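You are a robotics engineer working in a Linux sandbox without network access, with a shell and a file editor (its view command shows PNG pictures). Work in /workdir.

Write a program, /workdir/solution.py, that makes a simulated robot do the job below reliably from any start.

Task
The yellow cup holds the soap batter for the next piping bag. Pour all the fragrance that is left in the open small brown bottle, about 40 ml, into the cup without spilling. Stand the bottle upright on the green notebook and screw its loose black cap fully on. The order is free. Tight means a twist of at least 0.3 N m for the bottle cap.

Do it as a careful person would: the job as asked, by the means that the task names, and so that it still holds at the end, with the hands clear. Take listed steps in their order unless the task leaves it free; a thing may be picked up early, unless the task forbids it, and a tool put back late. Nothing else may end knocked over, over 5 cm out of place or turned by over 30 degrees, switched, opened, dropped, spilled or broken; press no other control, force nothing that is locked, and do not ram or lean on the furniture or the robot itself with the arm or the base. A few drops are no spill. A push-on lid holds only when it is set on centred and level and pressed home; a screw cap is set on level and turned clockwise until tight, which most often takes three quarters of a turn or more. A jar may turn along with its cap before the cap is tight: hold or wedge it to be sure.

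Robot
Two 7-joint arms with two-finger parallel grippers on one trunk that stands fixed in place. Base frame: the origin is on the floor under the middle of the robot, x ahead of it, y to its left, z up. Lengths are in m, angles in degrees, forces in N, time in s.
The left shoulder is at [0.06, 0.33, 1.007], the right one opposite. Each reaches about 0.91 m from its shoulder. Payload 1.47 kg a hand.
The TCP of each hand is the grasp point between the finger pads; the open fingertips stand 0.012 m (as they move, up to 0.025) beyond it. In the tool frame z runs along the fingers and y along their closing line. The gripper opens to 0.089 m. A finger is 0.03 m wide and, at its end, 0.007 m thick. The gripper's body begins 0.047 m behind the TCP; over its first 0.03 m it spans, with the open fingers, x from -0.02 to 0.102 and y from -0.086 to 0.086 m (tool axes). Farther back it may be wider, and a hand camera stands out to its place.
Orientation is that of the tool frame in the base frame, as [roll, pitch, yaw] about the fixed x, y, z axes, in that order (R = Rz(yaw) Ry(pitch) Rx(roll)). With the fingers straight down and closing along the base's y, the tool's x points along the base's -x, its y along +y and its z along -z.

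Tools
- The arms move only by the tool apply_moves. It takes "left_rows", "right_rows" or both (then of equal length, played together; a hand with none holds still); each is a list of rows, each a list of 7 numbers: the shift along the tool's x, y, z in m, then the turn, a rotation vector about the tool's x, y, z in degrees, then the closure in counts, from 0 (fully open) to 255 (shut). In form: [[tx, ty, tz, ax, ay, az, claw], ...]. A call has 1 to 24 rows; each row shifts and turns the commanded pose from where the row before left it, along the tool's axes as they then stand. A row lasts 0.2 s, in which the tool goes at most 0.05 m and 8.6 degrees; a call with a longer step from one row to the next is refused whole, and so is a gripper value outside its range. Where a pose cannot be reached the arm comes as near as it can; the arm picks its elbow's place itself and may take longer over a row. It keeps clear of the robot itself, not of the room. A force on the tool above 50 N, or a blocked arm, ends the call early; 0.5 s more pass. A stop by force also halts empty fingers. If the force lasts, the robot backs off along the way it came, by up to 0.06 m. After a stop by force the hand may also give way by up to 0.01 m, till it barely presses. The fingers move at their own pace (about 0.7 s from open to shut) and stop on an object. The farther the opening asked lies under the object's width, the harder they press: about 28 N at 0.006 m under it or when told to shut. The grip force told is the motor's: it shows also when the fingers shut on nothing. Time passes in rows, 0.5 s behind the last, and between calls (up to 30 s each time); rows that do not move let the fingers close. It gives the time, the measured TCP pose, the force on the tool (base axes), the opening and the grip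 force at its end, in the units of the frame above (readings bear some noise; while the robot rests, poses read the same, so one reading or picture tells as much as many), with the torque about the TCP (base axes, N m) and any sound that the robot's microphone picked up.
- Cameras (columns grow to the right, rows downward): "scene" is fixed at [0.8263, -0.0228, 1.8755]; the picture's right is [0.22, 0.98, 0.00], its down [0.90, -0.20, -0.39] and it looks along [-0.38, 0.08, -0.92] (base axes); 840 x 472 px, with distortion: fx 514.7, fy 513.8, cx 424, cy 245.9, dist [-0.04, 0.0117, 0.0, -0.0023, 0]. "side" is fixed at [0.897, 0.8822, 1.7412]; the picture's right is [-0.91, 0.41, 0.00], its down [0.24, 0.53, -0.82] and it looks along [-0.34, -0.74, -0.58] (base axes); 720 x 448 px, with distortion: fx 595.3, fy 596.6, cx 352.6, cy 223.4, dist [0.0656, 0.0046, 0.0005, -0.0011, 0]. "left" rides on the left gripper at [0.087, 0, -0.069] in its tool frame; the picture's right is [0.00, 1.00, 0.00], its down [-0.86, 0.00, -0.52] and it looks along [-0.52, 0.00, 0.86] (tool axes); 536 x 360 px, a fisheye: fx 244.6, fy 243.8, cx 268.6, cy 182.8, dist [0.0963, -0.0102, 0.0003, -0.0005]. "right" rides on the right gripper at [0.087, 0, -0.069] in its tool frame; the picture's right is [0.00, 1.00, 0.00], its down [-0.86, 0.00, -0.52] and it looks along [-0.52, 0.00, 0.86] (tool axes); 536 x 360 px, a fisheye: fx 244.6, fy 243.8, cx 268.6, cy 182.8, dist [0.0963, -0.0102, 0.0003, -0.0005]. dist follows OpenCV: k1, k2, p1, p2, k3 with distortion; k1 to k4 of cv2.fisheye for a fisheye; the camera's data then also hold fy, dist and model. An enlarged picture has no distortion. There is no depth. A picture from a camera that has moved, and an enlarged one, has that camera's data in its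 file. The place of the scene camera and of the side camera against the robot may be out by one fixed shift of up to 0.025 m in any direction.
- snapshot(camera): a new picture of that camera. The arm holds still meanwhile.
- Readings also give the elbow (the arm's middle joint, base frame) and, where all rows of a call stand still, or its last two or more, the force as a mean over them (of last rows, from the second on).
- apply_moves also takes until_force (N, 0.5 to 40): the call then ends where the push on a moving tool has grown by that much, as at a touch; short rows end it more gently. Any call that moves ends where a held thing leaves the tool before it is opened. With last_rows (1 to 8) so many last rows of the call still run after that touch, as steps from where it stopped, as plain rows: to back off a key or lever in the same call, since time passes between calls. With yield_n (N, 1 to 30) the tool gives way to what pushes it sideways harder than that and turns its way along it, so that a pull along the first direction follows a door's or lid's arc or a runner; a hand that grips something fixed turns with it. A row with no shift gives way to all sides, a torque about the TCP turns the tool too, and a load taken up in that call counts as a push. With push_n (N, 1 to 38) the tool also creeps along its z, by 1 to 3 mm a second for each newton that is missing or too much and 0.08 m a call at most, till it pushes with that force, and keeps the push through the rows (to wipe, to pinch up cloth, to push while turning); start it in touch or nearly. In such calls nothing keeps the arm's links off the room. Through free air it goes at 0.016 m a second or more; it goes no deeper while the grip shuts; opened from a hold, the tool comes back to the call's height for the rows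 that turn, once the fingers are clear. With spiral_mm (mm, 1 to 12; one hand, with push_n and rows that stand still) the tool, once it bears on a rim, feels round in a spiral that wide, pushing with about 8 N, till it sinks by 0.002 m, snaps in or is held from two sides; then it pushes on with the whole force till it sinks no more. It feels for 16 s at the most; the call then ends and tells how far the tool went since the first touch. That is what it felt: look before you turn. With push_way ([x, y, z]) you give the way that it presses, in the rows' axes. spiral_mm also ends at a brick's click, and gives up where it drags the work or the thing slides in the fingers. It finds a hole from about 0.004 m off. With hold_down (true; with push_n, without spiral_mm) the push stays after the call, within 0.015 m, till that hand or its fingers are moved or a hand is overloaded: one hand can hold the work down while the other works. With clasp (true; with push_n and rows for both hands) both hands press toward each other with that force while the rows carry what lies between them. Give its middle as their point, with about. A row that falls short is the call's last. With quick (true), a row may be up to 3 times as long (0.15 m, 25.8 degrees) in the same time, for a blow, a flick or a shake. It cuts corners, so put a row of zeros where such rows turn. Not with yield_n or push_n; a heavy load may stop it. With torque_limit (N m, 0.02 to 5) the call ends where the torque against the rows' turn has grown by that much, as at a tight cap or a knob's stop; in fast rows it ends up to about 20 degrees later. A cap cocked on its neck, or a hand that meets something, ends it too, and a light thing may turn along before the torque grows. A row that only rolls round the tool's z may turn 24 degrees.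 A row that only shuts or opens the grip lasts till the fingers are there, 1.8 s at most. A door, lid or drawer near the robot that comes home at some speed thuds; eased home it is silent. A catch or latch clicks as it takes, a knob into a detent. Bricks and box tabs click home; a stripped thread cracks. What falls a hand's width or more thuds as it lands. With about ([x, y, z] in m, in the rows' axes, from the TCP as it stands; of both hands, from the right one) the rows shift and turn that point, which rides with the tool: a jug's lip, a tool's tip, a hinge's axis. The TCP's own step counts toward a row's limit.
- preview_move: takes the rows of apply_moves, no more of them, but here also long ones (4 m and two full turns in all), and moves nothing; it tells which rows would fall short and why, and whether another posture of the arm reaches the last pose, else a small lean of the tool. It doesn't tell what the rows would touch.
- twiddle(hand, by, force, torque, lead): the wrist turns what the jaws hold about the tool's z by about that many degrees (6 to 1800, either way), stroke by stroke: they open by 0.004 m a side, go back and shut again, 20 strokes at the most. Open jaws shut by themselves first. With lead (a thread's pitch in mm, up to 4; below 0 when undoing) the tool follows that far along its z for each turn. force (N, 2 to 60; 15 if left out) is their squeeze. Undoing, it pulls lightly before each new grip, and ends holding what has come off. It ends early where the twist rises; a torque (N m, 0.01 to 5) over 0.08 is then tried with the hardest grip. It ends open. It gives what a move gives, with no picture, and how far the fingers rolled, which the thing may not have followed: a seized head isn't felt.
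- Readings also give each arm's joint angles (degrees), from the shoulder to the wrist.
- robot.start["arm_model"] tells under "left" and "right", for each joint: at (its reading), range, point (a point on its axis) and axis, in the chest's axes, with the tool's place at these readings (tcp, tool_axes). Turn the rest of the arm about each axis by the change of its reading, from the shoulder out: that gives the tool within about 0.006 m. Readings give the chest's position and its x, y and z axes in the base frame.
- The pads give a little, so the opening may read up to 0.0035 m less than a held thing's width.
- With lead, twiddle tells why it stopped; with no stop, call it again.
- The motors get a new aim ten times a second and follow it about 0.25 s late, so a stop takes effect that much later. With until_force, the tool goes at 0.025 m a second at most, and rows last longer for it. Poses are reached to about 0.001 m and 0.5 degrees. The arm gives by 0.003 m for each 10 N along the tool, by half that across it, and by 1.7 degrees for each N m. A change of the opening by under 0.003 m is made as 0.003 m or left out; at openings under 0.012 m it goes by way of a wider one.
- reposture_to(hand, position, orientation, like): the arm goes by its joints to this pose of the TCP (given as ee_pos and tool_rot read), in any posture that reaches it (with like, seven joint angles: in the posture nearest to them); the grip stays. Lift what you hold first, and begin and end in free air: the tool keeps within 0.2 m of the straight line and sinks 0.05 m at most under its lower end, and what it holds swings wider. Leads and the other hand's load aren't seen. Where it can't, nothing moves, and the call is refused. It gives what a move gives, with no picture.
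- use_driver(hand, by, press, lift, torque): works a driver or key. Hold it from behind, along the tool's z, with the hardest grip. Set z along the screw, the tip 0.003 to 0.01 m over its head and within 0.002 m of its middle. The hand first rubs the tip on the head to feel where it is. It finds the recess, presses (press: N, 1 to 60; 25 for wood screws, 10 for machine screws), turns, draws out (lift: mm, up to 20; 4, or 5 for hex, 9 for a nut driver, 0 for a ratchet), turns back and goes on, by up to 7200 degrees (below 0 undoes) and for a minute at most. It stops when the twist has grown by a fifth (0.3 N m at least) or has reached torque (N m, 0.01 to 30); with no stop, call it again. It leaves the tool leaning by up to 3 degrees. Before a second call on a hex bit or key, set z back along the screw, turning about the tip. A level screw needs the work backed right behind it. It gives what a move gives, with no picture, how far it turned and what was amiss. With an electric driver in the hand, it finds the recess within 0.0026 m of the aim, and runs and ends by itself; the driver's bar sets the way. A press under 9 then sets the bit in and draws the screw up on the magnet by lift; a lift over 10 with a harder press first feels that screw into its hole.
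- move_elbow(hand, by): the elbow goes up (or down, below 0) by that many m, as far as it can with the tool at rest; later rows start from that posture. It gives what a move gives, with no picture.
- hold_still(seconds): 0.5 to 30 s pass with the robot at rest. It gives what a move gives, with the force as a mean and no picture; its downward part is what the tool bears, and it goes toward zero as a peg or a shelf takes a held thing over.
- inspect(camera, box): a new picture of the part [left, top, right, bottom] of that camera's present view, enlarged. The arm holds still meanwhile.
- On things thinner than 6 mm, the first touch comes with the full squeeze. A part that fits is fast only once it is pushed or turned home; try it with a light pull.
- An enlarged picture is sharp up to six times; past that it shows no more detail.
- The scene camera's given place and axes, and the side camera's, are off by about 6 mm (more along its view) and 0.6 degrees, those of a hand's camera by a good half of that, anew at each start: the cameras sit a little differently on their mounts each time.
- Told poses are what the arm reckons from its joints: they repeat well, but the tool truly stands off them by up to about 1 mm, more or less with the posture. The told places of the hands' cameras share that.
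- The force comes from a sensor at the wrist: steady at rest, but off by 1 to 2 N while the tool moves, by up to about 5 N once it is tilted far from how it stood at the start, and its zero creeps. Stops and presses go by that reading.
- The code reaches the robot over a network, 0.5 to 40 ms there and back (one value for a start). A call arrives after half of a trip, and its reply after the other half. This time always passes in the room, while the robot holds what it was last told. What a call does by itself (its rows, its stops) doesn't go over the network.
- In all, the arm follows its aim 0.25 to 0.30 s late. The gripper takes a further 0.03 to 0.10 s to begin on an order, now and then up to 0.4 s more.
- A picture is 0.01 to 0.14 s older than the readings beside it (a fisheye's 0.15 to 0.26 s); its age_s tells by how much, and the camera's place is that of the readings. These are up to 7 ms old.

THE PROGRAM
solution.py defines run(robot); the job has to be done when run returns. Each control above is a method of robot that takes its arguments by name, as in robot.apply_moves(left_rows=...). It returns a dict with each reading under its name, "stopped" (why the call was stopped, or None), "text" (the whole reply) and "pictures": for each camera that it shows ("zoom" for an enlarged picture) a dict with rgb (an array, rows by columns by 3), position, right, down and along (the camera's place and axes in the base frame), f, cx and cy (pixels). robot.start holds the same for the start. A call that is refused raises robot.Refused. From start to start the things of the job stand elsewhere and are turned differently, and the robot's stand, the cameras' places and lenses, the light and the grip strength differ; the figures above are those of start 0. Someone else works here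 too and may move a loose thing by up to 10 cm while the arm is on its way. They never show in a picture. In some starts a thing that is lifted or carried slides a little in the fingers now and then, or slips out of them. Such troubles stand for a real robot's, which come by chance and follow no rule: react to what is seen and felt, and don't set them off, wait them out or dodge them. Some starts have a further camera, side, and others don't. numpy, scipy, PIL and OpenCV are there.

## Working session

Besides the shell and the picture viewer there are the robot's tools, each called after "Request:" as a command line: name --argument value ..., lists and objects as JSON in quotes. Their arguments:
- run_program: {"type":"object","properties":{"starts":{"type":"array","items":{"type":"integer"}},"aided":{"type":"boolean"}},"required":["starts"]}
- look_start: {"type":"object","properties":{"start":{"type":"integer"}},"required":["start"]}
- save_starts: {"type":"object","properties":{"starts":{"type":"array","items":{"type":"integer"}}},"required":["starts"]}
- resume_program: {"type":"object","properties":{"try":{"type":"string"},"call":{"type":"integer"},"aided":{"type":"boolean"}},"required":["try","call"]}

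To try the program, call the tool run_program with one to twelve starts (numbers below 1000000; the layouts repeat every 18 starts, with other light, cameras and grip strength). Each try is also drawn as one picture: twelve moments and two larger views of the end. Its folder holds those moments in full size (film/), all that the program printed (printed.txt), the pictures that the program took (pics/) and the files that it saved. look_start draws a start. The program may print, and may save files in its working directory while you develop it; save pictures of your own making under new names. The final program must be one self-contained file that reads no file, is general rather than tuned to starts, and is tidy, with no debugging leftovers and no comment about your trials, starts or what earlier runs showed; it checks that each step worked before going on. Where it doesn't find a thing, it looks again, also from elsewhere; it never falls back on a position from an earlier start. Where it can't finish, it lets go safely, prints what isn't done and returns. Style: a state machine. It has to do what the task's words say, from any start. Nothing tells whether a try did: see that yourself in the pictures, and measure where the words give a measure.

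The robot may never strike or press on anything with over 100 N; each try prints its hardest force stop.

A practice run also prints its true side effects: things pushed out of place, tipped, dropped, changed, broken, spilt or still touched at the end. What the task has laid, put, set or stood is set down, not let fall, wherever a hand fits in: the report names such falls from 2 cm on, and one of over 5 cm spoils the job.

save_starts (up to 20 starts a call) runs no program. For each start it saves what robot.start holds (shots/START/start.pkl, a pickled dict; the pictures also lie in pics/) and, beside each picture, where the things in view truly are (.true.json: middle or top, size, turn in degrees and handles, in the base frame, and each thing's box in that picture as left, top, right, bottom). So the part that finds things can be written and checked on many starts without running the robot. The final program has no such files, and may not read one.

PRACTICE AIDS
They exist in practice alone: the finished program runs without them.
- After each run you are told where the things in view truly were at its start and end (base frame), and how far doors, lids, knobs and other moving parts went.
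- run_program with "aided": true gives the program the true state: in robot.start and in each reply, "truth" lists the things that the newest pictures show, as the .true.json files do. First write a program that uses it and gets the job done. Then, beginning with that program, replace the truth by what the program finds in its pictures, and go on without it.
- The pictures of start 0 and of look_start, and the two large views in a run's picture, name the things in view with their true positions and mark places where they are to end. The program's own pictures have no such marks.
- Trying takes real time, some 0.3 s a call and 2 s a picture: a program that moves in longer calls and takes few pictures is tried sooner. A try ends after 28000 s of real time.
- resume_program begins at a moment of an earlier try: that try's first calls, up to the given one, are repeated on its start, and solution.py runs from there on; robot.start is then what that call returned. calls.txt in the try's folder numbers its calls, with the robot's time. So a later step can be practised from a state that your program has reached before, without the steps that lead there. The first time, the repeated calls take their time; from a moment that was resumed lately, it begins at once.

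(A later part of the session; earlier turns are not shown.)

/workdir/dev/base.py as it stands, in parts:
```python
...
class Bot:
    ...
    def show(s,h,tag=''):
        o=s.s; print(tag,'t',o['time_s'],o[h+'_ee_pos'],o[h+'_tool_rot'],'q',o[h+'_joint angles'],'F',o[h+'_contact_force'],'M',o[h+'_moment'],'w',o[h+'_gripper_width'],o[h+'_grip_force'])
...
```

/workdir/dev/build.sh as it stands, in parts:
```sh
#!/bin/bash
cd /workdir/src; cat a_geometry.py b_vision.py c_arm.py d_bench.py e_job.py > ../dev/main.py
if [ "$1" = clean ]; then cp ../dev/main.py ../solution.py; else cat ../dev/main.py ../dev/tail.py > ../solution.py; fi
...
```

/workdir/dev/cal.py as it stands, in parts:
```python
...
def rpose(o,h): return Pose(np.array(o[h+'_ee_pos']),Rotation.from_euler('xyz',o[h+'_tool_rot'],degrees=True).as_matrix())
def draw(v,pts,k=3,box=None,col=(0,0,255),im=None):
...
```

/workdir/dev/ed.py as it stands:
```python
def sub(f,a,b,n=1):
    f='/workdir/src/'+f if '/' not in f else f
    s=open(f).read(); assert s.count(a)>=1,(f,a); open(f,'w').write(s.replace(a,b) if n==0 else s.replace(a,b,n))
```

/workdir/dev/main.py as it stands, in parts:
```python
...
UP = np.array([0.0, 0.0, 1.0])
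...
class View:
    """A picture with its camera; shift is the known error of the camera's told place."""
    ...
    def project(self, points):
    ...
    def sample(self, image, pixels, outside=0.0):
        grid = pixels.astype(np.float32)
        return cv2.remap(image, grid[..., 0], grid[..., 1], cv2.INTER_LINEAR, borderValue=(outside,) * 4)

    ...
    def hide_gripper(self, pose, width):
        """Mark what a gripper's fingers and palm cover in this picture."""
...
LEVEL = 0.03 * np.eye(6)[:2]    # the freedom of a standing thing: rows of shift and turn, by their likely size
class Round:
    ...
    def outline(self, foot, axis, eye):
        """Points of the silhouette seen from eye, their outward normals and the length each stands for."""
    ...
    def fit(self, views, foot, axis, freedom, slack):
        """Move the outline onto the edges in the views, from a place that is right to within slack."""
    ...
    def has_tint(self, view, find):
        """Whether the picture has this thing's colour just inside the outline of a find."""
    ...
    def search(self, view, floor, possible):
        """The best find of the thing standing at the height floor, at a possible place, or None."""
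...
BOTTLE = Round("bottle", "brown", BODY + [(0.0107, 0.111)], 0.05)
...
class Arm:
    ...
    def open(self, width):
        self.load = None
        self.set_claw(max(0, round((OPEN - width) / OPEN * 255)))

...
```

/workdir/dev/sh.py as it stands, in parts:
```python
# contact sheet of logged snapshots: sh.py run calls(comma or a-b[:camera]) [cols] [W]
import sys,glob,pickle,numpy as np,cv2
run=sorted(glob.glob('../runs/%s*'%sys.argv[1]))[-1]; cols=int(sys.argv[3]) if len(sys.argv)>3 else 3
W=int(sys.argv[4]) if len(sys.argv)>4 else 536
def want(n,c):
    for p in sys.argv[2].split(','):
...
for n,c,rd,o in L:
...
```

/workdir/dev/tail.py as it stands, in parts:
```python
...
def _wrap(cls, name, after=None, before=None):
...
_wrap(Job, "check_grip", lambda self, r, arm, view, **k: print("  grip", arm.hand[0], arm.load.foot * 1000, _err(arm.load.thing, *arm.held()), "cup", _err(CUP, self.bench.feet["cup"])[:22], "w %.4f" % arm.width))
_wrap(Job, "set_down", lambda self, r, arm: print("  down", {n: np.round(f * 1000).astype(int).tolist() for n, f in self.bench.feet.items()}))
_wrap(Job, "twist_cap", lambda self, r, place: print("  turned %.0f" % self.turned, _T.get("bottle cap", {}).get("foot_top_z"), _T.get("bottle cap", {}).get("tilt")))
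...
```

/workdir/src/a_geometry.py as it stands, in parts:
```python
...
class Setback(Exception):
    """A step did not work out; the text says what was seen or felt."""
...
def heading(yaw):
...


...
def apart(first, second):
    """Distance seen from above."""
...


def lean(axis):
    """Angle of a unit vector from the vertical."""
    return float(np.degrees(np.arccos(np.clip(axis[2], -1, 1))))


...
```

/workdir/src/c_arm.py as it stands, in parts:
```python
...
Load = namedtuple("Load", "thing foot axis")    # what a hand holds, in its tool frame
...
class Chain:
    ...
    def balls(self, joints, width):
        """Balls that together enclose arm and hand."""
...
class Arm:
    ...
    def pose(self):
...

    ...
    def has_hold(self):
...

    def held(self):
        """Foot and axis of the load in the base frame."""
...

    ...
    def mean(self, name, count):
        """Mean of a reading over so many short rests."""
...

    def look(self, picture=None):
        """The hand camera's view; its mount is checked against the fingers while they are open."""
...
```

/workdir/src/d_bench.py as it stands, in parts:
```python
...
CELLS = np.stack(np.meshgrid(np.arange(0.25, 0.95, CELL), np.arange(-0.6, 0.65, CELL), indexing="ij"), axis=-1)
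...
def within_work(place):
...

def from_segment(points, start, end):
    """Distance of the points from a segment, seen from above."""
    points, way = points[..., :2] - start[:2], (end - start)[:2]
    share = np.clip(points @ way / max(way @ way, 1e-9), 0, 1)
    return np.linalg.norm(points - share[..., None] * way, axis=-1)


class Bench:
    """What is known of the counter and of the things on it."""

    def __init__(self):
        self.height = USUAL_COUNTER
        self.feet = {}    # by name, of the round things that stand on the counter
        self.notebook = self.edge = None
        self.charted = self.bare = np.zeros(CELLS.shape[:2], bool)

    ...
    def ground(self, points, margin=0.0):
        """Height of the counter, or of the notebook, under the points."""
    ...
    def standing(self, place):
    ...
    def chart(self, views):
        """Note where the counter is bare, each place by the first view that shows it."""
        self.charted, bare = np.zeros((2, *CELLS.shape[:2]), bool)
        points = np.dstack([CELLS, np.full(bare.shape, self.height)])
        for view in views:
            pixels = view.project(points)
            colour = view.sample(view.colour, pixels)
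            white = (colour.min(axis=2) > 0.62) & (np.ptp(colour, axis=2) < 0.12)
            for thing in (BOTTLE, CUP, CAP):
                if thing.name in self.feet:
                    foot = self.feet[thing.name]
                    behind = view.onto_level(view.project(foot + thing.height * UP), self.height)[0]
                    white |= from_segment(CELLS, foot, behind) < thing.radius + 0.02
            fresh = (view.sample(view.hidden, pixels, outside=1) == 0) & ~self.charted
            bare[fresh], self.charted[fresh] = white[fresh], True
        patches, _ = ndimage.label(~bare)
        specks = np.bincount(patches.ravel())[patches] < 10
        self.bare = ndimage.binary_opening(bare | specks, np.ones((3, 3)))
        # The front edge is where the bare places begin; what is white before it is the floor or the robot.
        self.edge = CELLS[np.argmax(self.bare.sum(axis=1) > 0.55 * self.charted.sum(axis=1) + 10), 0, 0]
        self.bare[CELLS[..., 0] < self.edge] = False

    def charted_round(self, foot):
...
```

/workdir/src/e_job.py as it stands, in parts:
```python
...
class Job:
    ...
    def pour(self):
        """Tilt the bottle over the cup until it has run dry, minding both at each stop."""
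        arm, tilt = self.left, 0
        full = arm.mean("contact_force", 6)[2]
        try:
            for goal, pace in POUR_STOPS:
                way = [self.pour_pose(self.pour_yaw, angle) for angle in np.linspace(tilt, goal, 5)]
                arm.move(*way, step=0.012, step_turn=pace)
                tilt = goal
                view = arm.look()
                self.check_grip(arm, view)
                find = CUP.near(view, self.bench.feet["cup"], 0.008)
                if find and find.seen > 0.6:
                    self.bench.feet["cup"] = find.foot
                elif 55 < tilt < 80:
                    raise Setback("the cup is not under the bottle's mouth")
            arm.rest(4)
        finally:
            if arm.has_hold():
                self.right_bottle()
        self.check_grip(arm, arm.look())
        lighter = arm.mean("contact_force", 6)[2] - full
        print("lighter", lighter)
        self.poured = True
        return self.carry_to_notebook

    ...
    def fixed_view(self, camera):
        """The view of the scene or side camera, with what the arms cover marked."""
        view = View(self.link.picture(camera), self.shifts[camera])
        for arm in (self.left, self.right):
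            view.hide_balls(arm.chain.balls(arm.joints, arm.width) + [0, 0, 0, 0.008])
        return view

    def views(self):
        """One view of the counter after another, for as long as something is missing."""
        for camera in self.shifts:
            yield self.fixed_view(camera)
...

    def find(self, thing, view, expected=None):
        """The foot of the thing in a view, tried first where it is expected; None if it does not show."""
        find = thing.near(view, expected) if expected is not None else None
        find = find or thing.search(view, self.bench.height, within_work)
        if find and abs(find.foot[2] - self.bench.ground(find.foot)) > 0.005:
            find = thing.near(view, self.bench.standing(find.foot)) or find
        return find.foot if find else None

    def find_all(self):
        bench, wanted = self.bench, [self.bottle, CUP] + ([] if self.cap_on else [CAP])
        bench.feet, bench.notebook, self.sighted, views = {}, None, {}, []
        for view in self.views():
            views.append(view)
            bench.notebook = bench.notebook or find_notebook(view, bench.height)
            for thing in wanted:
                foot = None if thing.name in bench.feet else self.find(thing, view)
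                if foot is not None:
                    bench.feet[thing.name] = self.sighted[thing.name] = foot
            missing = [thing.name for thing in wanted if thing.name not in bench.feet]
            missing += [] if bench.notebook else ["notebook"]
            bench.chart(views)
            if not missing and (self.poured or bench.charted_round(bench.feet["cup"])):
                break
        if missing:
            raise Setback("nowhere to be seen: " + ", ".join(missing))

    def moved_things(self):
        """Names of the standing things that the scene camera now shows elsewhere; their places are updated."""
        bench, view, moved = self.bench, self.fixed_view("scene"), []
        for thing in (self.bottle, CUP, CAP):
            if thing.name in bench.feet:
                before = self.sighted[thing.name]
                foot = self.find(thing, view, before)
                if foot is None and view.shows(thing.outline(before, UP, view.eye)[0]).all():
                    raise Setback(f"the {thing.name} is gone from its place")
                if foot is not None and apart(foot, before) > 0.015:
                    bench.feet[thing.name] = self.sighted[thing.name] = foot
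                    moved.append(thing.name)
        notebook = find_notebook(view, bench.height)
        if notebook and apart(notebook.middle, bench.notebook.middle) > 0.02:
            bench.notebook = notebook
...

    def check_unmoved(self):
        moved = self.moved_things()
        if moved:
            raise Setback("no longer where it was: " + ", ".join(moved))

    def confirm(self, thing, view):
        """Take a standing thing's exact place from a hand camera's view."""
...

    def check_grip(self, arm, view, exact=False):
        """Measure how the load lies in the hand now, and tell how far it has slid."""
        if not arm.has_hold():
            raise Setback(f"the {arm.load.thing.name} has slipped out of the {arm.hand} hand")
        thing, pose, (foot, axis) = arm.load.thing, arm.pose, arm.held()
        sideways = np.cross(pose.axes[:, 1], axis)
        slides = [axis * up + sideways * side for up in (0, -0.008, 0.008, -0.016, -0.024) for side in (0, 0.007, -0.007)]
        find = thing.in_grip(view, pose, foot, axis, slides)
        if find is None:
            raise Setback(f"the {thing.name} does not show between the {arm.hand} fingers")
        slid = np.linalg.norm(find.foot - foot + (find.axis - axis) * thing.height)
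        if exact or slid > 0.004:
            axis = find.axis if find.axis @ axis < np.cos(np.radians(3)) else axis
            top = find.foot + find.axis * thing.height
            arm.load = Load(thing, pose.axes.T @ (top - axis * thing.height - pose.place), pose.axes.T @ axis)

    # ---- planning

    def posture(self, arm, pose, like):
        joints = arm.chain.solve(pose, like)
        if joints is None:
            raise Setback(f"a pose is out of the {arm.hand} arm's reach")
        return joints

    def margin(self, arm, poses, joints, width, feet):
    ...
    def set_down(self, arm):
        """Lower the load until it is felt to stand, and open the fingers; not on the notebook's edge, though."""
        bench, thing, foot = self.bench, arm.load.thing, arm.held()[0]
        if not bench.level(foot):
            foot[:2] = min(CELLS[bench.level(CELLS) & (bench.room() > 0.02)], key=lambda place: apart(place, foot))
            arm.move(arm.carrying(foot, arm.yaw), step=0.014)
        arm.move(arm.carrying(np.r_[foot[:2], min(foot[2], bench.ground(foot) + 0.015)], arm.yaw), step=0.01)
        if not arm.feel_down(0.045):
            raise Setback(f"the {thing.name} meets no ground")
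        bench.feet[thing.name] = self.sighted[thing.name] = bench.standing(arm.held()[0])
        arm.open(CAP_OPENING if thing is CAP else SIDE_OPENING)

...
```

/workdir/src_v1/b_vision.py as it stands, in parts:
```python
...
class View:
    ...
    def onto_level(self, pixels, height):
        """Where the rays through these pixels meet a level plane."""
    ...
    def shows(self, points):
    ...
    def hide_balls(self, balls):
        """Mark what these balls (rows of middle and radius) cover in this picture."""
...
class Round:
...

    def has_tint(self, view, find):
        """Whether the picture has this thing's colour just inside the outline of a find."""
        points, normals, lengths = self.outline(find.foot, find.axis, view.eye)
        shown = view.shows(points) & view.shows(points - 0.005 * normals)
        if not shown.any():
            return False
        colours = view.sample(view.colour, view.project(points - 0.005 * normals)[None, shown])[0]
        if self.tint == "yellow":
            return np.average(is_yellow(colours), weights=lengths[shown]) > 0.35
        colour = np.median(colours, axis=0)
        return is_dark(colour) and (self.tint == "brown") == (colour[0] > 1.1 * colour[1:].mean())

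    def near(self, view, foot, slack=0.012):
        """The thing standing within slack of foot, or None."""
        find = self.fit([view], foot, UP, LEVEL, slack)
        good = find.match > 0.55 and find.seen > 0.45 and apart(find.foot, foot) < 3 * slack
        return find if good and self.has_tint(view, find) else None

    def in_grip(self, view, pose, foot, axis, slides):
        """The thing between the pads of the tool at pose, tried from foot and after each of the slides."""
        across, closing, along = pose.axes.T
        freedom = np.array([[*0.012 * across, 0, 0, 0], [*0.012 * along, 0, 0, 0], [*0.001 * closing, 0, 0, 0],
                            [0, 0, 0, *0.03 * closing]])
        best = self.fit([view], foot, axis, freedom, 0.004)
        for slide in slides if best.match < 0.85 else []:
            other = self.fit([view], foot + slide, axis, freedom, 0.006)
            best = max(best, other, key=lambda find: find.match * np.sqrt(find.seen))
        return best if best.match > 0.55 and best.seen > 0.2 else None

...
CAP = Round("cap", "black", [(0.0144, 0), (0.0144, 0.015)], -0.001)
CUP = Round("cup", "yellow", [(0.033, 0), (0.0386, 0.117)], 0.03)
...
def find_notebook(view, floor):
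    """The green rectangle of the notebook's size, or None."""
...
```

View /workdir/m0.png

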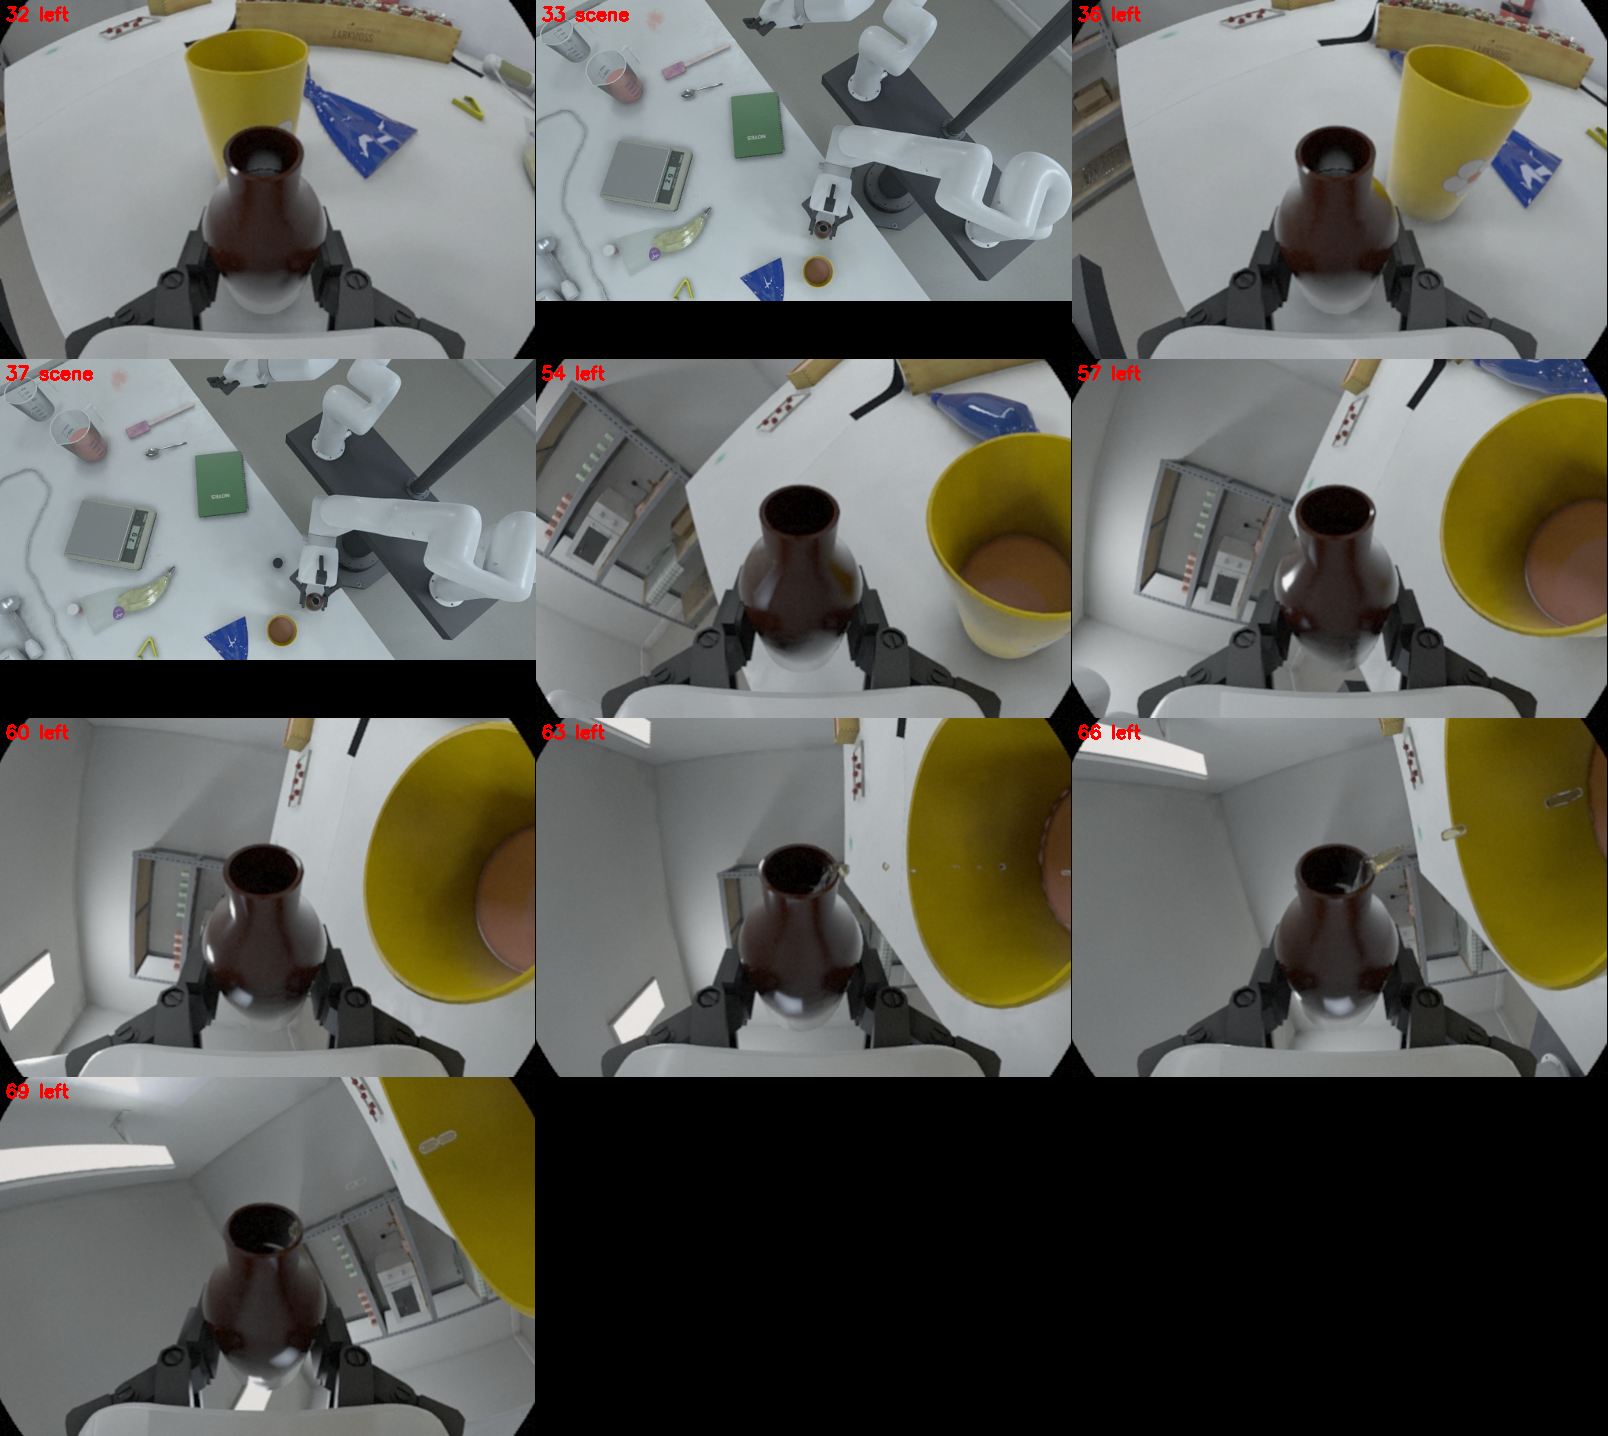

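```bash
cd /workdir/dev; cat > q4.py <<'E'
from main import *
import pickle
from cal import draw, rpose
np.set_printoptions(precision=4,suppress=True)
L={n:(c,rd,o) for n,c,rd,o in pickle.load(open('../runs/017_start1/log.pkl','rb'))}
print([(n,L[n][0]) for n in L if 70<n<100])
for n in (32,36,54,57,60,63,66,69):
    c,rd,o=L[n]; p=rpose(rd,'left'); v=View(o['pictures'][c],p.axes@[-0.0004,0.0005,-0.006]); v.hide_gripper(p,0.0467)
    ft=p.place+p.axes@[-0.0449,0,0.0239]; ax=p.axes@[0.94,0,-0.342]
    across, closing, along = p.axes.T
    freedom = np.array([[*0.012 * across, 0, 0, 0], [*0.012 * along, 0, 0, 0], [*0.001 * closing, 0, 0, 0],[0, 0, 0, *0.03 * closing]])
    f=BOTTLE.fit([v],ft,ax,freedom,0.004); print(n,p.axes.T@(f.foot+f.axis*.111-ft-ax*.111),f.match,f.seen)
n=[n for n in L if n>79 and L[n][0]=='scene'][0]
v=View(L[n][2]['pictures']['scene'],0); f=BOTTLE.fit([v],np.array([0.517,0.17,0.9]),UP,LEVEL,0.015); print(f,BOTTLE.has_tint(v,f),BOTTLE.search(v,0.9,within_work))
pts,nr,le=BOTTLE.outline(f.foot,UP,v.eye); print(np.median(v.sample(v.colour,v.project(pts-0.005*nr)[None])[0],axis=0))
im=draw(v,pts,8); u=np.int32(v.project(f.foot)*8); cv2.imwrite('../m0.png',im[u[1]-300:u[1]+300,u[0]-600:u[0]+300])
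E
python q4.py
```

```text
[(80, 'scene'), (81, 'side'), (84, 'left'), (90, 'left'), (91, 'scene'), (95, 'scene'), (96, 'side'), (99, 'left')]
32 [ 0.0007 -0.     -0.001 ] 0.8601497791472652 0.5207303711249179
36 [ 0.0008  0.0002 -0.0015] 0.8702621848030584 0.5213075374438949
54 [ 0.0011  0.     -0.0015] 0.8878957176321558 0.5206306990406706
57 [ 0.0018 -0.0001 -0.0016] 0.7623063779273364 0.5189240579788701
60 [0.0004 0.0004 0.003 ] 0.6702406996617124 0.5238227379845346
63 [ 0.0014 -0.001  -0.0004] 0.5373854816732302 0.517323246875411
66 [ 0.0012 -0.0013 -0.0012] 0.7220635058425516 0.5284974750541723
69 [-0.     -0.0006  0.0038] 0.4680739532341081 0.5555510436823818
Find(foot=array([0.5231, 0.1579, 0.9   ]), axis=array([0., 0., 1.]), match=0.37396592331203515, seen=1.0) True None
[0.385  0.3451 0.3411]
```

View /workdir/m0.png

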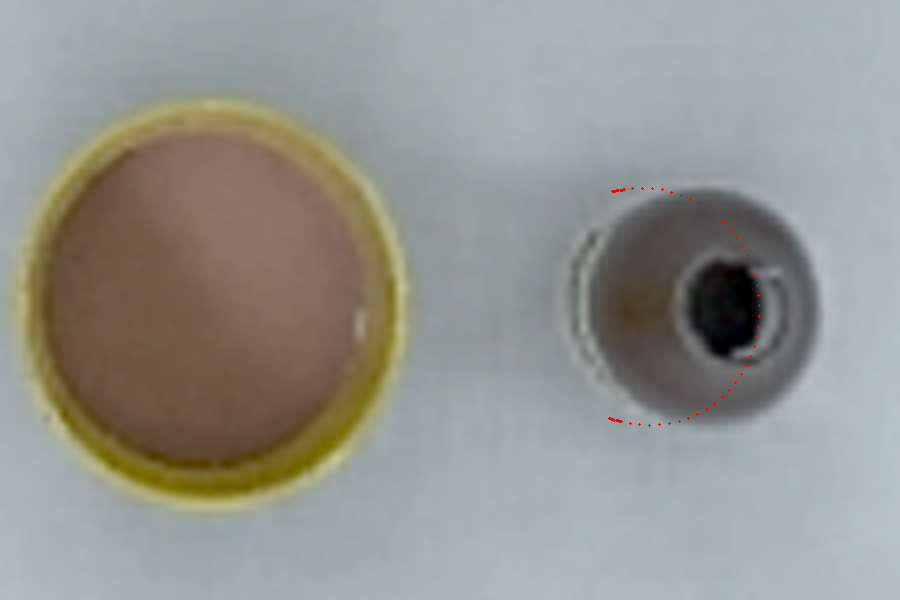

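```bash
cd /workdir/dev; cat >> ed.py <<'E'
def between(f,a,b,new):
    f='/workdir/src/'+f if '/' not in f else f
    s=open(f).read(); i=s.index(a); k=s.index(b,i); open(f,'w').write(s[:i]+new+s[k:])
E
python - <<'E'
from ed import *
f='b_vision.py'
sub(f,'''        find = self.fit([view], foot, UP, LEVEL, slack)
        good''','''        find = self.fit([view], foot, UP, LEVEL, slack)
        for angle in range(0, 360, 60):
            if 0.15 < find.match < 0.8:
                other = self.fit([view], foot + 0.8 * slack * heading(angle), UP, LEVEL, slack / 2)
                find = max(find, other, key=lambda find: find.match * np.sqrt(find.seen))
        good''')
sub(f,'return best if best.match > 0.55 and','return best if best.match > 0.6 and')
sub(f,'''    def has_tint(''','''    def covers(self, view, foot, places, floor, margin):
        """Which of the places at the height floor this thing, standing at foot, covers in the view."""
        ends = view.onto_level(view.project(np.array([foot, foot + self.height * UP])), floor)
        return from_segment(places, *ends) < self.radius + margin

    def has_tint(''')
f='d_bench.py'
s=open('../src/d_bench.py').read(); i=s.index('def from_segment'); k=s.index('class Bench'); seg=s[i:k]; sub(f,seg,'')
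sub('a_geometry.py','def lean(',seg+'def lean(')
between(f,'                    foot = self.feet[thing.name]\n','            fresh =','''                    white |= thing.covers(view, self.feet[thing.name], CELLS, self.height, 0.02)
''')
f='e_job.py'
between(f,'    def find(self','    def check_unmoved','''    def find(self, thing, view, expected=None):
        """The foot of the thing in a view, tried first where it is expected; None if it does not show."""
        bench = self.bench
        bottle = self.left.held()[0] if self.left.load else bench.feet.get("bottle")

        def possible(place):    # from above, the bottle's mouth looks like the cap
            mouth = thing is CAP and bottle is not None and BOTTLE.covers(view, bottle, place, bench.height, -0.004)
            return within_work(place) and not mouth

        find = thing.near(view, expected) if expected is not None else None
        find = find or thing.search(view, bench.height, possible)
        if find and abs(find.foot[2] - bench.ground(find.foot)) > 0.005:
            find = thing.near(view, bench.standing(find.foot)) or find
        return find.foot if find else None

    def find_all(self):
        bench, wanted = self.bench, [self.bottle, CUP] + ([] if self.cap_on else [CAP])
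        bench.feet, bench.notebook, views = {}, None, []
        for view in self.views():
            views.append(view)
            bench.notebook = bench.notebook or find_notebook(view, bench.height)
            for thing in wanted:
                foot = None if thing.name in bench.feet else self.find(thing, view)
                if foot is not None:
                    bench.feet[thing.name] = foot
            if len(views) == 1:
                self.sighted = dict(bench.feet)
            missing = [thing.name for thing in wanted if thing.name not in bench.feet]
            missing += [] if bench.notebook else ["notebook"]
            bench.chart(views)
            if not missing and (self.poured or bench.charted_round(bench.feet["cup"])):
                break
        if missing:
            raise Setback("nowhere to be seen: " + ", ".join(missing))

    def moved_things(self):
        """Names of the standing things that the scene camera now shows elsewhere; their places are updated."""
        bench, view, moved = self.bench, self.fixed_view("scene"), []
        for thing in (self.bottle, CUP, CAP):
            if thing.name in bench.feet and thing.name in self.sighted:
                before = self.sighted[thing.name]
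                foot, in_sight = self.find(thing, view, before), thing.in_sight(view, before)
                if foot is None and in_sight:
                    raise Setback(f"the {thing.name} is gone from its place")
                if foot is not None and apart(foot, before) > 0.015 and (in_sight or thing.in_sight(view, foot)):
                    bench.feet[thing.name] = self.sighted[thing.name] = foot
                    moved.append(thing.name)
        notebook = find_notebook(view, bench.height)
        if notebook and apart(notebook.middle, bench.notebook.middle) > 0.02:
            bench.notebook = notebook
            moved.append("notebook")
        return moved

''')
sub('b_vision.py','''    def has_tint(''','''    def in_sight(self, view, foot):
        return view.shows(self.outline(foot, UP, view.eye)[0]).all()

    def has_tint(''')
sub(f,'bench.feet[thing.name] = self.sighted[thing.name] = bench.standing(arm.held()[0])','bench.feet[thing.name] = bench.standing(arm.held()[0])')
sub(f,'''            view.hide_balls(arm.chain.balls(arm.joints, arm.width) + [0, 0, 0, 0.008])
''','''            view.hide_balls(arm.chain.balls(arm.joints, arm.width) + [0, 0, 0, 0.008])
            if arm.load:
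                foot, axis = arm.held()
                middles = foot + np.outer([0.15, 0.5, 0.85], axis * arm.load.thing.height)
                view.hide_balls(np.c_[middles, np.full(3, arm.load.thing.radius + 0.008)])
''')
between(f,'    def check_grip','    # ---- planning','''    def check_grip(self, arm, view, exact=False):
        """Make sure that the load is still held, and note a slide; with exact, it has to be measured anew."""
        if not arm.has_hold():
            raise Setback(f"the {arm.load.thing.name} has slipped out of the {arm.hand} hand")
        thing, pose, (foot, axis) = arm.load.thing, arm.pose, arm.held()
        sideways = np.cross(pose.axes[:, 1], axis)
        slides = [axis * up + sideways * side for up in (0, -0.008, 0.008, -0.016, -0.024) for side in (0, 0.007, -0.007)]
        find = thing.in_grip(view, pose, foot, axis, slides)
        if find is None and exact:
            raise Setback(f"the {thing.name} does not show between the {arm.hand} fingers")
        if find and (exact or np.linalg.norm(find.foot - foot + (find.axis - axis) * thing.height) > 0.004):
            axis = find.axis if find.axis @ axis < np.cos(np.radians(3)) else axis
            top = find.foot + find.axis * thing.height
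            arm.load = Load(thing, pose.axes.T @ (top - axis * thing.height - pose.place), pose.axes.T @ axis)

''')
sub(f,'''                if find and find.seen > 0.6:
                    self.bench.feet["cup"] = find.foot
                elif 55 < tilt < 80:
                    raise Setback("the cup is not under the bottle's mouth")
''','''                if find is None and 55 < tilt < 80:
                    raise Setback("the cup is not under the bottle's mouth")
                if find and find.seen > 0.6 and apart(find.foot, self.bench.feet["cup"]) > 0.006:
                    self.bench.feet["cup"] = find.foot
''')
sub(f,'''        full = arm.mean("contact_force", 6)[2]
''','''        full = arm.mean("contact_force", 6)[2]
        self.confirm(CUP, arm.look())
''')
sub('/workdir/dev/tail.py','_wrap(Job, "set_down"','_wrap(Job, "moved_things", lambda self, r: r and print("  MOVED", r))\n_wrap(Job, "set_down"')
E
./build.sh; python q4.py | tail -2; cat v1.py | head -40
```

```text
1342 ../dev/main.py
Find(foot=array([0.5231, 0.1579, 0.9   ]), axis=array([0., 0., 1.]), match=0.37396592331203515, seen=1.0) True Find(foot=array([0.5129, 0.1651, 0.9   ]), axis=array([0., 0., 1.]), match=1.0, seen=1.0)
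[0.385  0.3451 0.3411]
from cal import *
import json,os,time
names={'fragrance bottle':BOTTLE,'bottle cap':CAP,'plastic cup':CUP}
poss=lambda p: 0.3<p[0]<0.95 and abs(p[1])<0.6
cams=sys.argv[1].split(',')
for s in sorted(int(x) for x in os.listdir('../shots')):
    d=pickle.load(open(f'../shots/{s}/start.pkl','rb')); th={}
    for f in glob.glob(f'../shots/{s}/pics/*.true.json'):
        for t in json.load(open(f))['things']: th[t['name']]=np.array(t['centre'])
    for cam in cams:
        if cam not in d['pictures']: continue
        t0=time.time(); out='%d %-5s'%(s,cam)
        if cam in('left','right'):
            pose=rpose(d,cam); sh,m=mount_error(d['pictures'][cam],pose,d[cam+'_gripper_width']); out+=' mount %s %.2f'%(np.round(sh*1000,1),m)
            v=View(d['pictures'][cam],pose.axes@sh); v.hide_gripper(pose,d[cam+'_gripper_width'])
        else: v=View(d['pictures'][cam],0)
        for n,T in names.items():
            f=T.search(v,0.9,poss)
            out+=' | '+('%-18s'%'none' if f is None else '%3.0f %3.0f m%.2f s%.1f'%(*((f.foot-th.get(n,f.foot))[:2]*1000),f.match,f.seen))
        nb=find_notebook(v,0.9); out+=' | '+('none' if nb is None else '%3.0f %3.0f'%tuple((nb.middle-th['notebook'])[:2]*1000))
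        print(out,'%.1fs'%(time.time()-t0))
```

Request:
run_program --starts '[1]' --aided true

```text
start 1: the program ran to its end; ended at 322 s after 275 calls; force stops 0; side effects: none; picture: runs/018_start1/film.png
truly, at the start (base frame, m): fragrance bottle middle [0.587, 0.013, 0.956], turned 63.0 degrees; plastic cup middle [0.602, 0.108, 0.959], turned -22.0 degrees; notebook middle [0.498, -0.361, 0.906], turned -28.0 degrees; bottle cap middle [0.5, -0.05, 0.908], turned -90.0 degrees
truly, at the end (base frame, m): fragrance bottle middle [0.506, -0.367, 0.969], turned 36.0 degrees; plastic cup middle [0.602, 0.108, 0.959], turned -22.0 degrees; notebook middle [0.498, -0.361, 0.906], turned -28.0 degrees; teaspoon middle [0.58, -0.57, 0.907], turned -15.0 degrees; silicone spatula middle [0.537, -0.68, 0.904], turned -6.0 degrees
truly, parts that move: yellow clip bar turns from 0 (shut) to 60 (open) degrees: 52 at the start, 52 to 52 on the way, 52 at the end; tare key slides from 0 (shut) to 2 (open) mm: -0 at the start, -0 to -0 on the way, -0 at the end; yellow clip hook turns from 0 (shut) to 20 (open) degrees: -0 at the start, -0 to -0 on the way, -0 at the end; top right unit drawer slides from 0 (shut) to 475 (open) mm: 0 at the start, 0 to 0 on the way, 0 at the end
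0  23.9] err [ 1.1  0.2 -0.6] tilt 0 cup err [ 7.7 -0.2 -1.0] t w 0.0477
  grip l [-44.7  -0.0  23.9] err [ 1.2 -0.2 -0.5] tilt 0 cup err [ 7.7 -0.2 -1.0] t w 0.0477
  grip l [-44.7  -0.0  23.9] err [ 1.6 -0.2 -0.9] tilt 0 cup err [ 7.7 -0.2 -1.0] t w 0.0477
  grip l [-44.7  -0.0  23.9] err [ 1.3 -0.3 -1.1] tilt 0 cup err [ 7.7 -0.2 -1.0] t w 0.0477
  grip l [-44.7  -0.0  23.9] err [ 1.3  0.2 -0.8] tilt 0 cup err [ 7.7 -0.2 -1.0] t w 0.0477
  grip l [-44.7  -0.0  23.9] err [ 1.1 -0.1 -0.5] tilt 0 cup err [ 7.7 -0.2 -1.0] t w 0.0477
  feel True z 0.9629 foot 0.9127
  down {'cup': [610, 108, 899], 'cap': [500, -54, 899], 'bottle': [507, -368, 912]}
# recover 138 t 171.8
# survey 143 t 179.7
# take_cap 144 t 179.7
  confirm cap err [ 2.0 -1.0 -1.0] tilt 0
  MOVED ['cap']
take_cap: no longer where it was: cap
# recover 150 t 185.8
# survey 155 t 192.1
# take_cap 156 t 192.1
  confirm cap err [ 1.8 -1.3 -1.0] tilt 0
  MOVED ['cap']
take_cap: no longer where it was: cap
# recover 162 t 198.8
# survey 167 t 205.9
# take_cap 168 t 205.9
  confirm cap err [ 1.9 -1.2 -1.0] tilt 0
  MOVED ['cap']
take_cap: no longer where it was: cap
# recover 174 t 212.1
# survey 179 t 218.4
# take_cap 180 t 218.4
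  confirm cap err [ 2.1 -1.2 -1.0] tilt 0
  MOVED ['cap']
take_cap: no longer where it was: cap
# recover 186 t 224.4
# survey 191 t 230.7
# take_cap 192 t 230.7
  confirm cap err [ 2.1 -1.2 -1.0] tilt 0
  MOVED ['cap']
take_cap: no longer where it was: cap
# recover 198 t 236.7
# survey 203 t 243.1
# take_cap 204 t 243.1
  confirm cap err [ 1.9 -1.3 -1.0] tilt 0
  MOVED ['cap']
take_cap: no longer where it was: cap
# recover 210 t 249.9
# survey 215 t 257.0
# take_cap 216 t 257.0
  confirm cap err [ 1.9 -1.0 -1.0] tilt 0
  MOVED ['cap']
take_cap: no longer where it was: cap
# recover 222 t 264.5
# survey 227 t 270.8
# take_cap 228 t 270.8
  confirm cap err [ 1.6 -1.1 -1.0] tilt 0
  MOVED ['cap']
take_cap: no longer where it was: cap
# recover 234 t 276.5
# survey 239 t 282.8
# take_cap 240 t 282.8
  confirm cap err [ 1.9 -1.0 -1.0] tilt 0
  MOVED ['cap']
take_cap: no longer where it was: cap
# recover 246 t 288.8
# survey 251 t 295.5
# take_cap 252 t 295.5
  confirm cap err [ 1.9 -1.3 -1.0] tilt 0
  MOVED ['cap']
take_cap: no longer where it was: cap
# recover 258 t 302.2
# survey 263 t 309.3
# take_cap 264 t 309.3
  confirm cap err [ 1.8 -1.2 -1.0] tilt 0
  MOVED ['cap']
take_cap: no longer where it was: cap
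# recover 270 t 315.2
Not done: screwing the cap tight.
cpu 32
```

```bash
cd /workdir; head -48 runs/018_start1/printed.txt | cut -c1-130; cd dev; python sh.py 018 60-110:left,144-151 4 420
```

```text
# begin 0 t 0.0
# recover 0 t 0.0
# survey 4 t 14.4
# take_bottle 11 t 22.4
  confirm bottle err [-0.5 -0.1  0.0] tilt 0
  confirm bottle err [-0.4 -0.5  0.0] tilt 0
  height 0.8990 True [-0.2  0.9 -6.3] 0.91
  confirm bottle err [ 0.8  0.8 -1.0] tilt 0
# carry_to_cup 28 t 40.0
  grip l [-44.7   0.0  23.8] err [ 0.8  0.9 -1.3] tilt 0 cup err [-0.0 -0.7 -1.0] t w 0.0467
  MOVED ['cap']
# carry_to_cup 32 t 43.3
  grip l [-44.7   0.0  23.8] err [ 1.3  1.2 -1.5] tilt 0 cup err [-0.0 -0.7 -1.0] t w 0.0467
  MOVED ['cap']
# carry_to_cup 36 t 46.9
  grip l [-44.7   0.0  23.8] err [ 0.7  1.0 -1.0] tilt 0 cup err [-0.0 -0.7 -1.0] t w 0.0467
# pour 40 t 50.7
  confirm cup err [ 2.5  0.1 -1.0] tilt 0
  grip l [-44.7   0.0  23.8] err [ 0.7  1.5 -0.8] tilt 35 cup err [ 2.5  0.1 -1.0] t w 0.0467
  grip l [-44.7   0.0  23.8] err [-0.2  1.4  0.0] tilt 60 cup err [ 2.5  0.1 -1.0] t w 0.0467
  grip l [-44.7   0.0  23.8] err [-0.9  1.5 -0.2] tilt 76 cup err [ 2.5  0.1 -1.0] t w 0.0467
  grip l [-44.7   0.0  23.8] err [-0.8  2.0 -0.3] tilt 92 cup err [ 2.5  0.1 -1.0] t w 0.0467
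  grip l [-44.7   0.0  23.8] err [0.2 1.9 1.0] tilt 106 cup err [-0.1  7.9 -1.0] t w 0.0467
  grip l [-44.7   0.0  23.8] err [-0.6  1.9  0.9] tilt 125 cup err [-0.1  7.9 -1.0] t w 0.0467
  grip l [-44.7   0.0  23.8] err [-0.2  1.1  1.3] tilt 150 cup err [-0.1  7.9 -1.0] t w 0.0467
  grip l [-44.7   0.0  23.8] err [ 0.5  0.8 -1.6] tilt 0 cup err [-0.1  7.9 -1.0] t w 0.0467
lighter 0.21666666666666667
# carry_to_notebook 80 t 105.1
carry_to_notebook: no way to the notebook is clear
# recover 80 t 105.1
  feel True z 0.9488 foot 0.8986
  down {'cup': [602, 116, 899], 'cap': [500, -54, 899], 'bottle': [518, 175, 899]}
# survey 88 t 125.0
# take_bottle 89 t 125.0
  confirm bottle err [ 0.8 -0.3 -1.0] tilt 0
  confirm bottle err [ 1.3 -0.1 -1.0] tilt 0
  confirm bottle err [ 1.7 -0.5 -1.0] tilt 0
# carry_to_notebook 107 t 143.2
  grip l [-44.7  -0.0  23.9] err [ 0.6  0.7 -1.2] tilt 0 cup err [ 7.7 -0.2 -1.0] t w 0.0477
  grip l [-44.7  -0.0  23.9] err [ 1.1  0.2 -0.6] tilt 0 cup err [ 7.7 -0.2 -1.0] t w 0.0477
  grip l [-44.7  -0.0  23.9] err [ 1.2 -0.2 -0.5] tilt 0 cup err [ 7.7 -0.2 -1.0] t w 0.0477
  grip l [-44.7  -0.0  23.9] err [ 1.6 -0.2 -0.9] tilt 0 cup err [ 7.7 -0.2 -1.0] t w 0.0477
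  grip l [-44.7  -0.0  23.9] err [ 1.3 -0.3 -1.1] tilt 0 cup err [ 7.7 -0.2 -1.0] t w 0.0477
  grip l [-44.7  -0.0  23.9] err [ 1.3  0.2 -0.8] tilt 0 cup err [ 7.7 -0.2 -1.0] t w 0.0477
  grip l [-44.7  -0.0  23.9] err [ 1.1 -0.1 -0.5] tilt 0 cup err [ 7.7 -0.2 -1.0] t w 0.0477
  feel True z 0.9629 foot 0.9127
  down {'cup': [610, 108, 899], 'cap': [500, -54, 899], 'bottle': [507, -368, 912]}
# recover 138 t 171.8
```

View /workdir/m0.png

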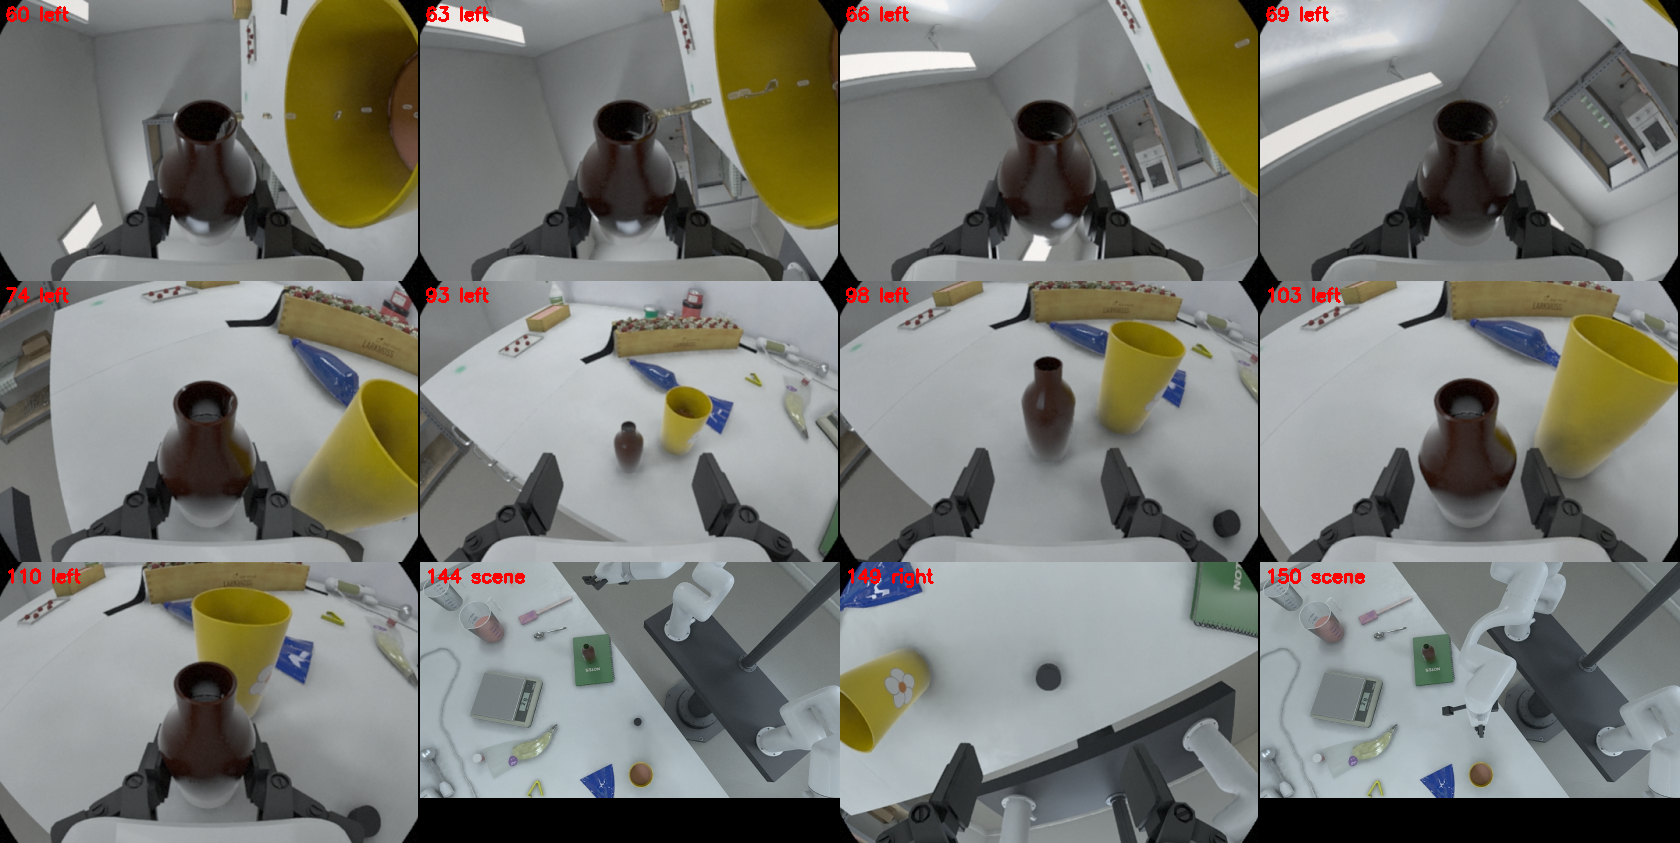

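```bash
cd /workdir/dev; cat > q4.py <<'E'
from main import *
import pickle
from cal import draw, rpose
np.set_printoptions(precision=4,suppress=True)
L={n:(c,rd,o) for n,c,rd,o in pickle.load(open('../runs/018_start1/log.pkl','rb'))}
v=View(L[150][2]['pictures']['scene'],0); f=CAP.search(v,0.9,within_work); print(f, v.project(f.foot))
pts,nr,le=CAP.outline(f.foot,UP,v.eye); print(np.median(v.sample(v.colour,v.project(pts-0.005*nr)[None])[0],axis=0))
im=draw(v,pts,6); u=np.int32(v.project(f.foot)*6); ims=[cv2.resize(im[u[1]-150:u[1]+150,u[0]-225:u[0]+225],(536,360))]
for n in L:
    c,rd,o=L[n]
    if c!='left' or n>112: continue
    p=rpose(rd,'left'); v=View(o['pictures'][c],p.axes@[-0.0002,0.0009,-0.0063]); v.hide_gripper(p,rd['left_gripper_width'])
    f=CUP.near(v,np.array([0.602,0.108,0.899])); print(n,f and ((f.foot-[0.602,0.108,0.899])*1000,round(f.match,2),round(f.seen,2)))
    if n in(93,98,103,50,57) and f: ims.append(draw(v,CUP.outline(f.foot,UP,v.eye)[0],1))
ims+=[ims[0]*0]*6
cv2.imwrite('../m0.png',np.vstack([np.hstack(ims[:3]),np.hstack(ims[3:6])]))
E
python q4.py
```

```text
Find(foot=array([ 0.5013, -0.0285,  0.9   ]), axis=array([0., 0., 1.]), match=0.6683586646574802, seen=1.0) [441.3065 333.3164]
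[0.2577 0.2718 0.2731]
9 None
15 (array([0.4611, 0.7511, 0.    ]), 0.95, 1.0)
20 (array([0.8493, 0.7441, 0.    ]), 0.93, 1.0)
25 (array([-0.025 , -0.6425,  0.    ]), 0.59, 1.0)
31 (array([ 0.2197, -0.3313,  0.    ]), 0.7, 1.0)
35 (array([3.7597, 2.1885, 0.    ]), 0.7, 1.0)
39 (array([2.4694, 0.1426, 0.    ]), 0.79, 0.61)
48 (array([2.5655, 0.1686, 0.    ]), 0.79, 0.61)
51 (array([1.5315, 1.7306, 0.    ]), 0.75, 0.65)
54 (array([-0.2375,  2.8544,  0.    ]), 0.65, 0.64)
57 (array([0.3573, 4.8179, 0.    ]), 0.58, 0.67)
60 (array([-0.0358,  8.0208,  0.    ]), 0.58, 0.63)
63 (array([-0.3317, 11.6027,  0.    ]), 0.64, 0.5)
66 None
69 None
74 (array([ 1.806 , -0.0596,  0.    ]), 0.8, 0.55)
93 (array([1.0872, 0.0312, 0.    ]), 0.9, 1.0)
98 (array([2.5662, 0.3486, 0.    ]), 0.77, 1.0)
103 (array([ 7.9008, -0.1746,  0.    ]), 0.64, 0.98)
110 (array([4.3985, 1.9829, 0.    ]), 0.58, 1.0)
```

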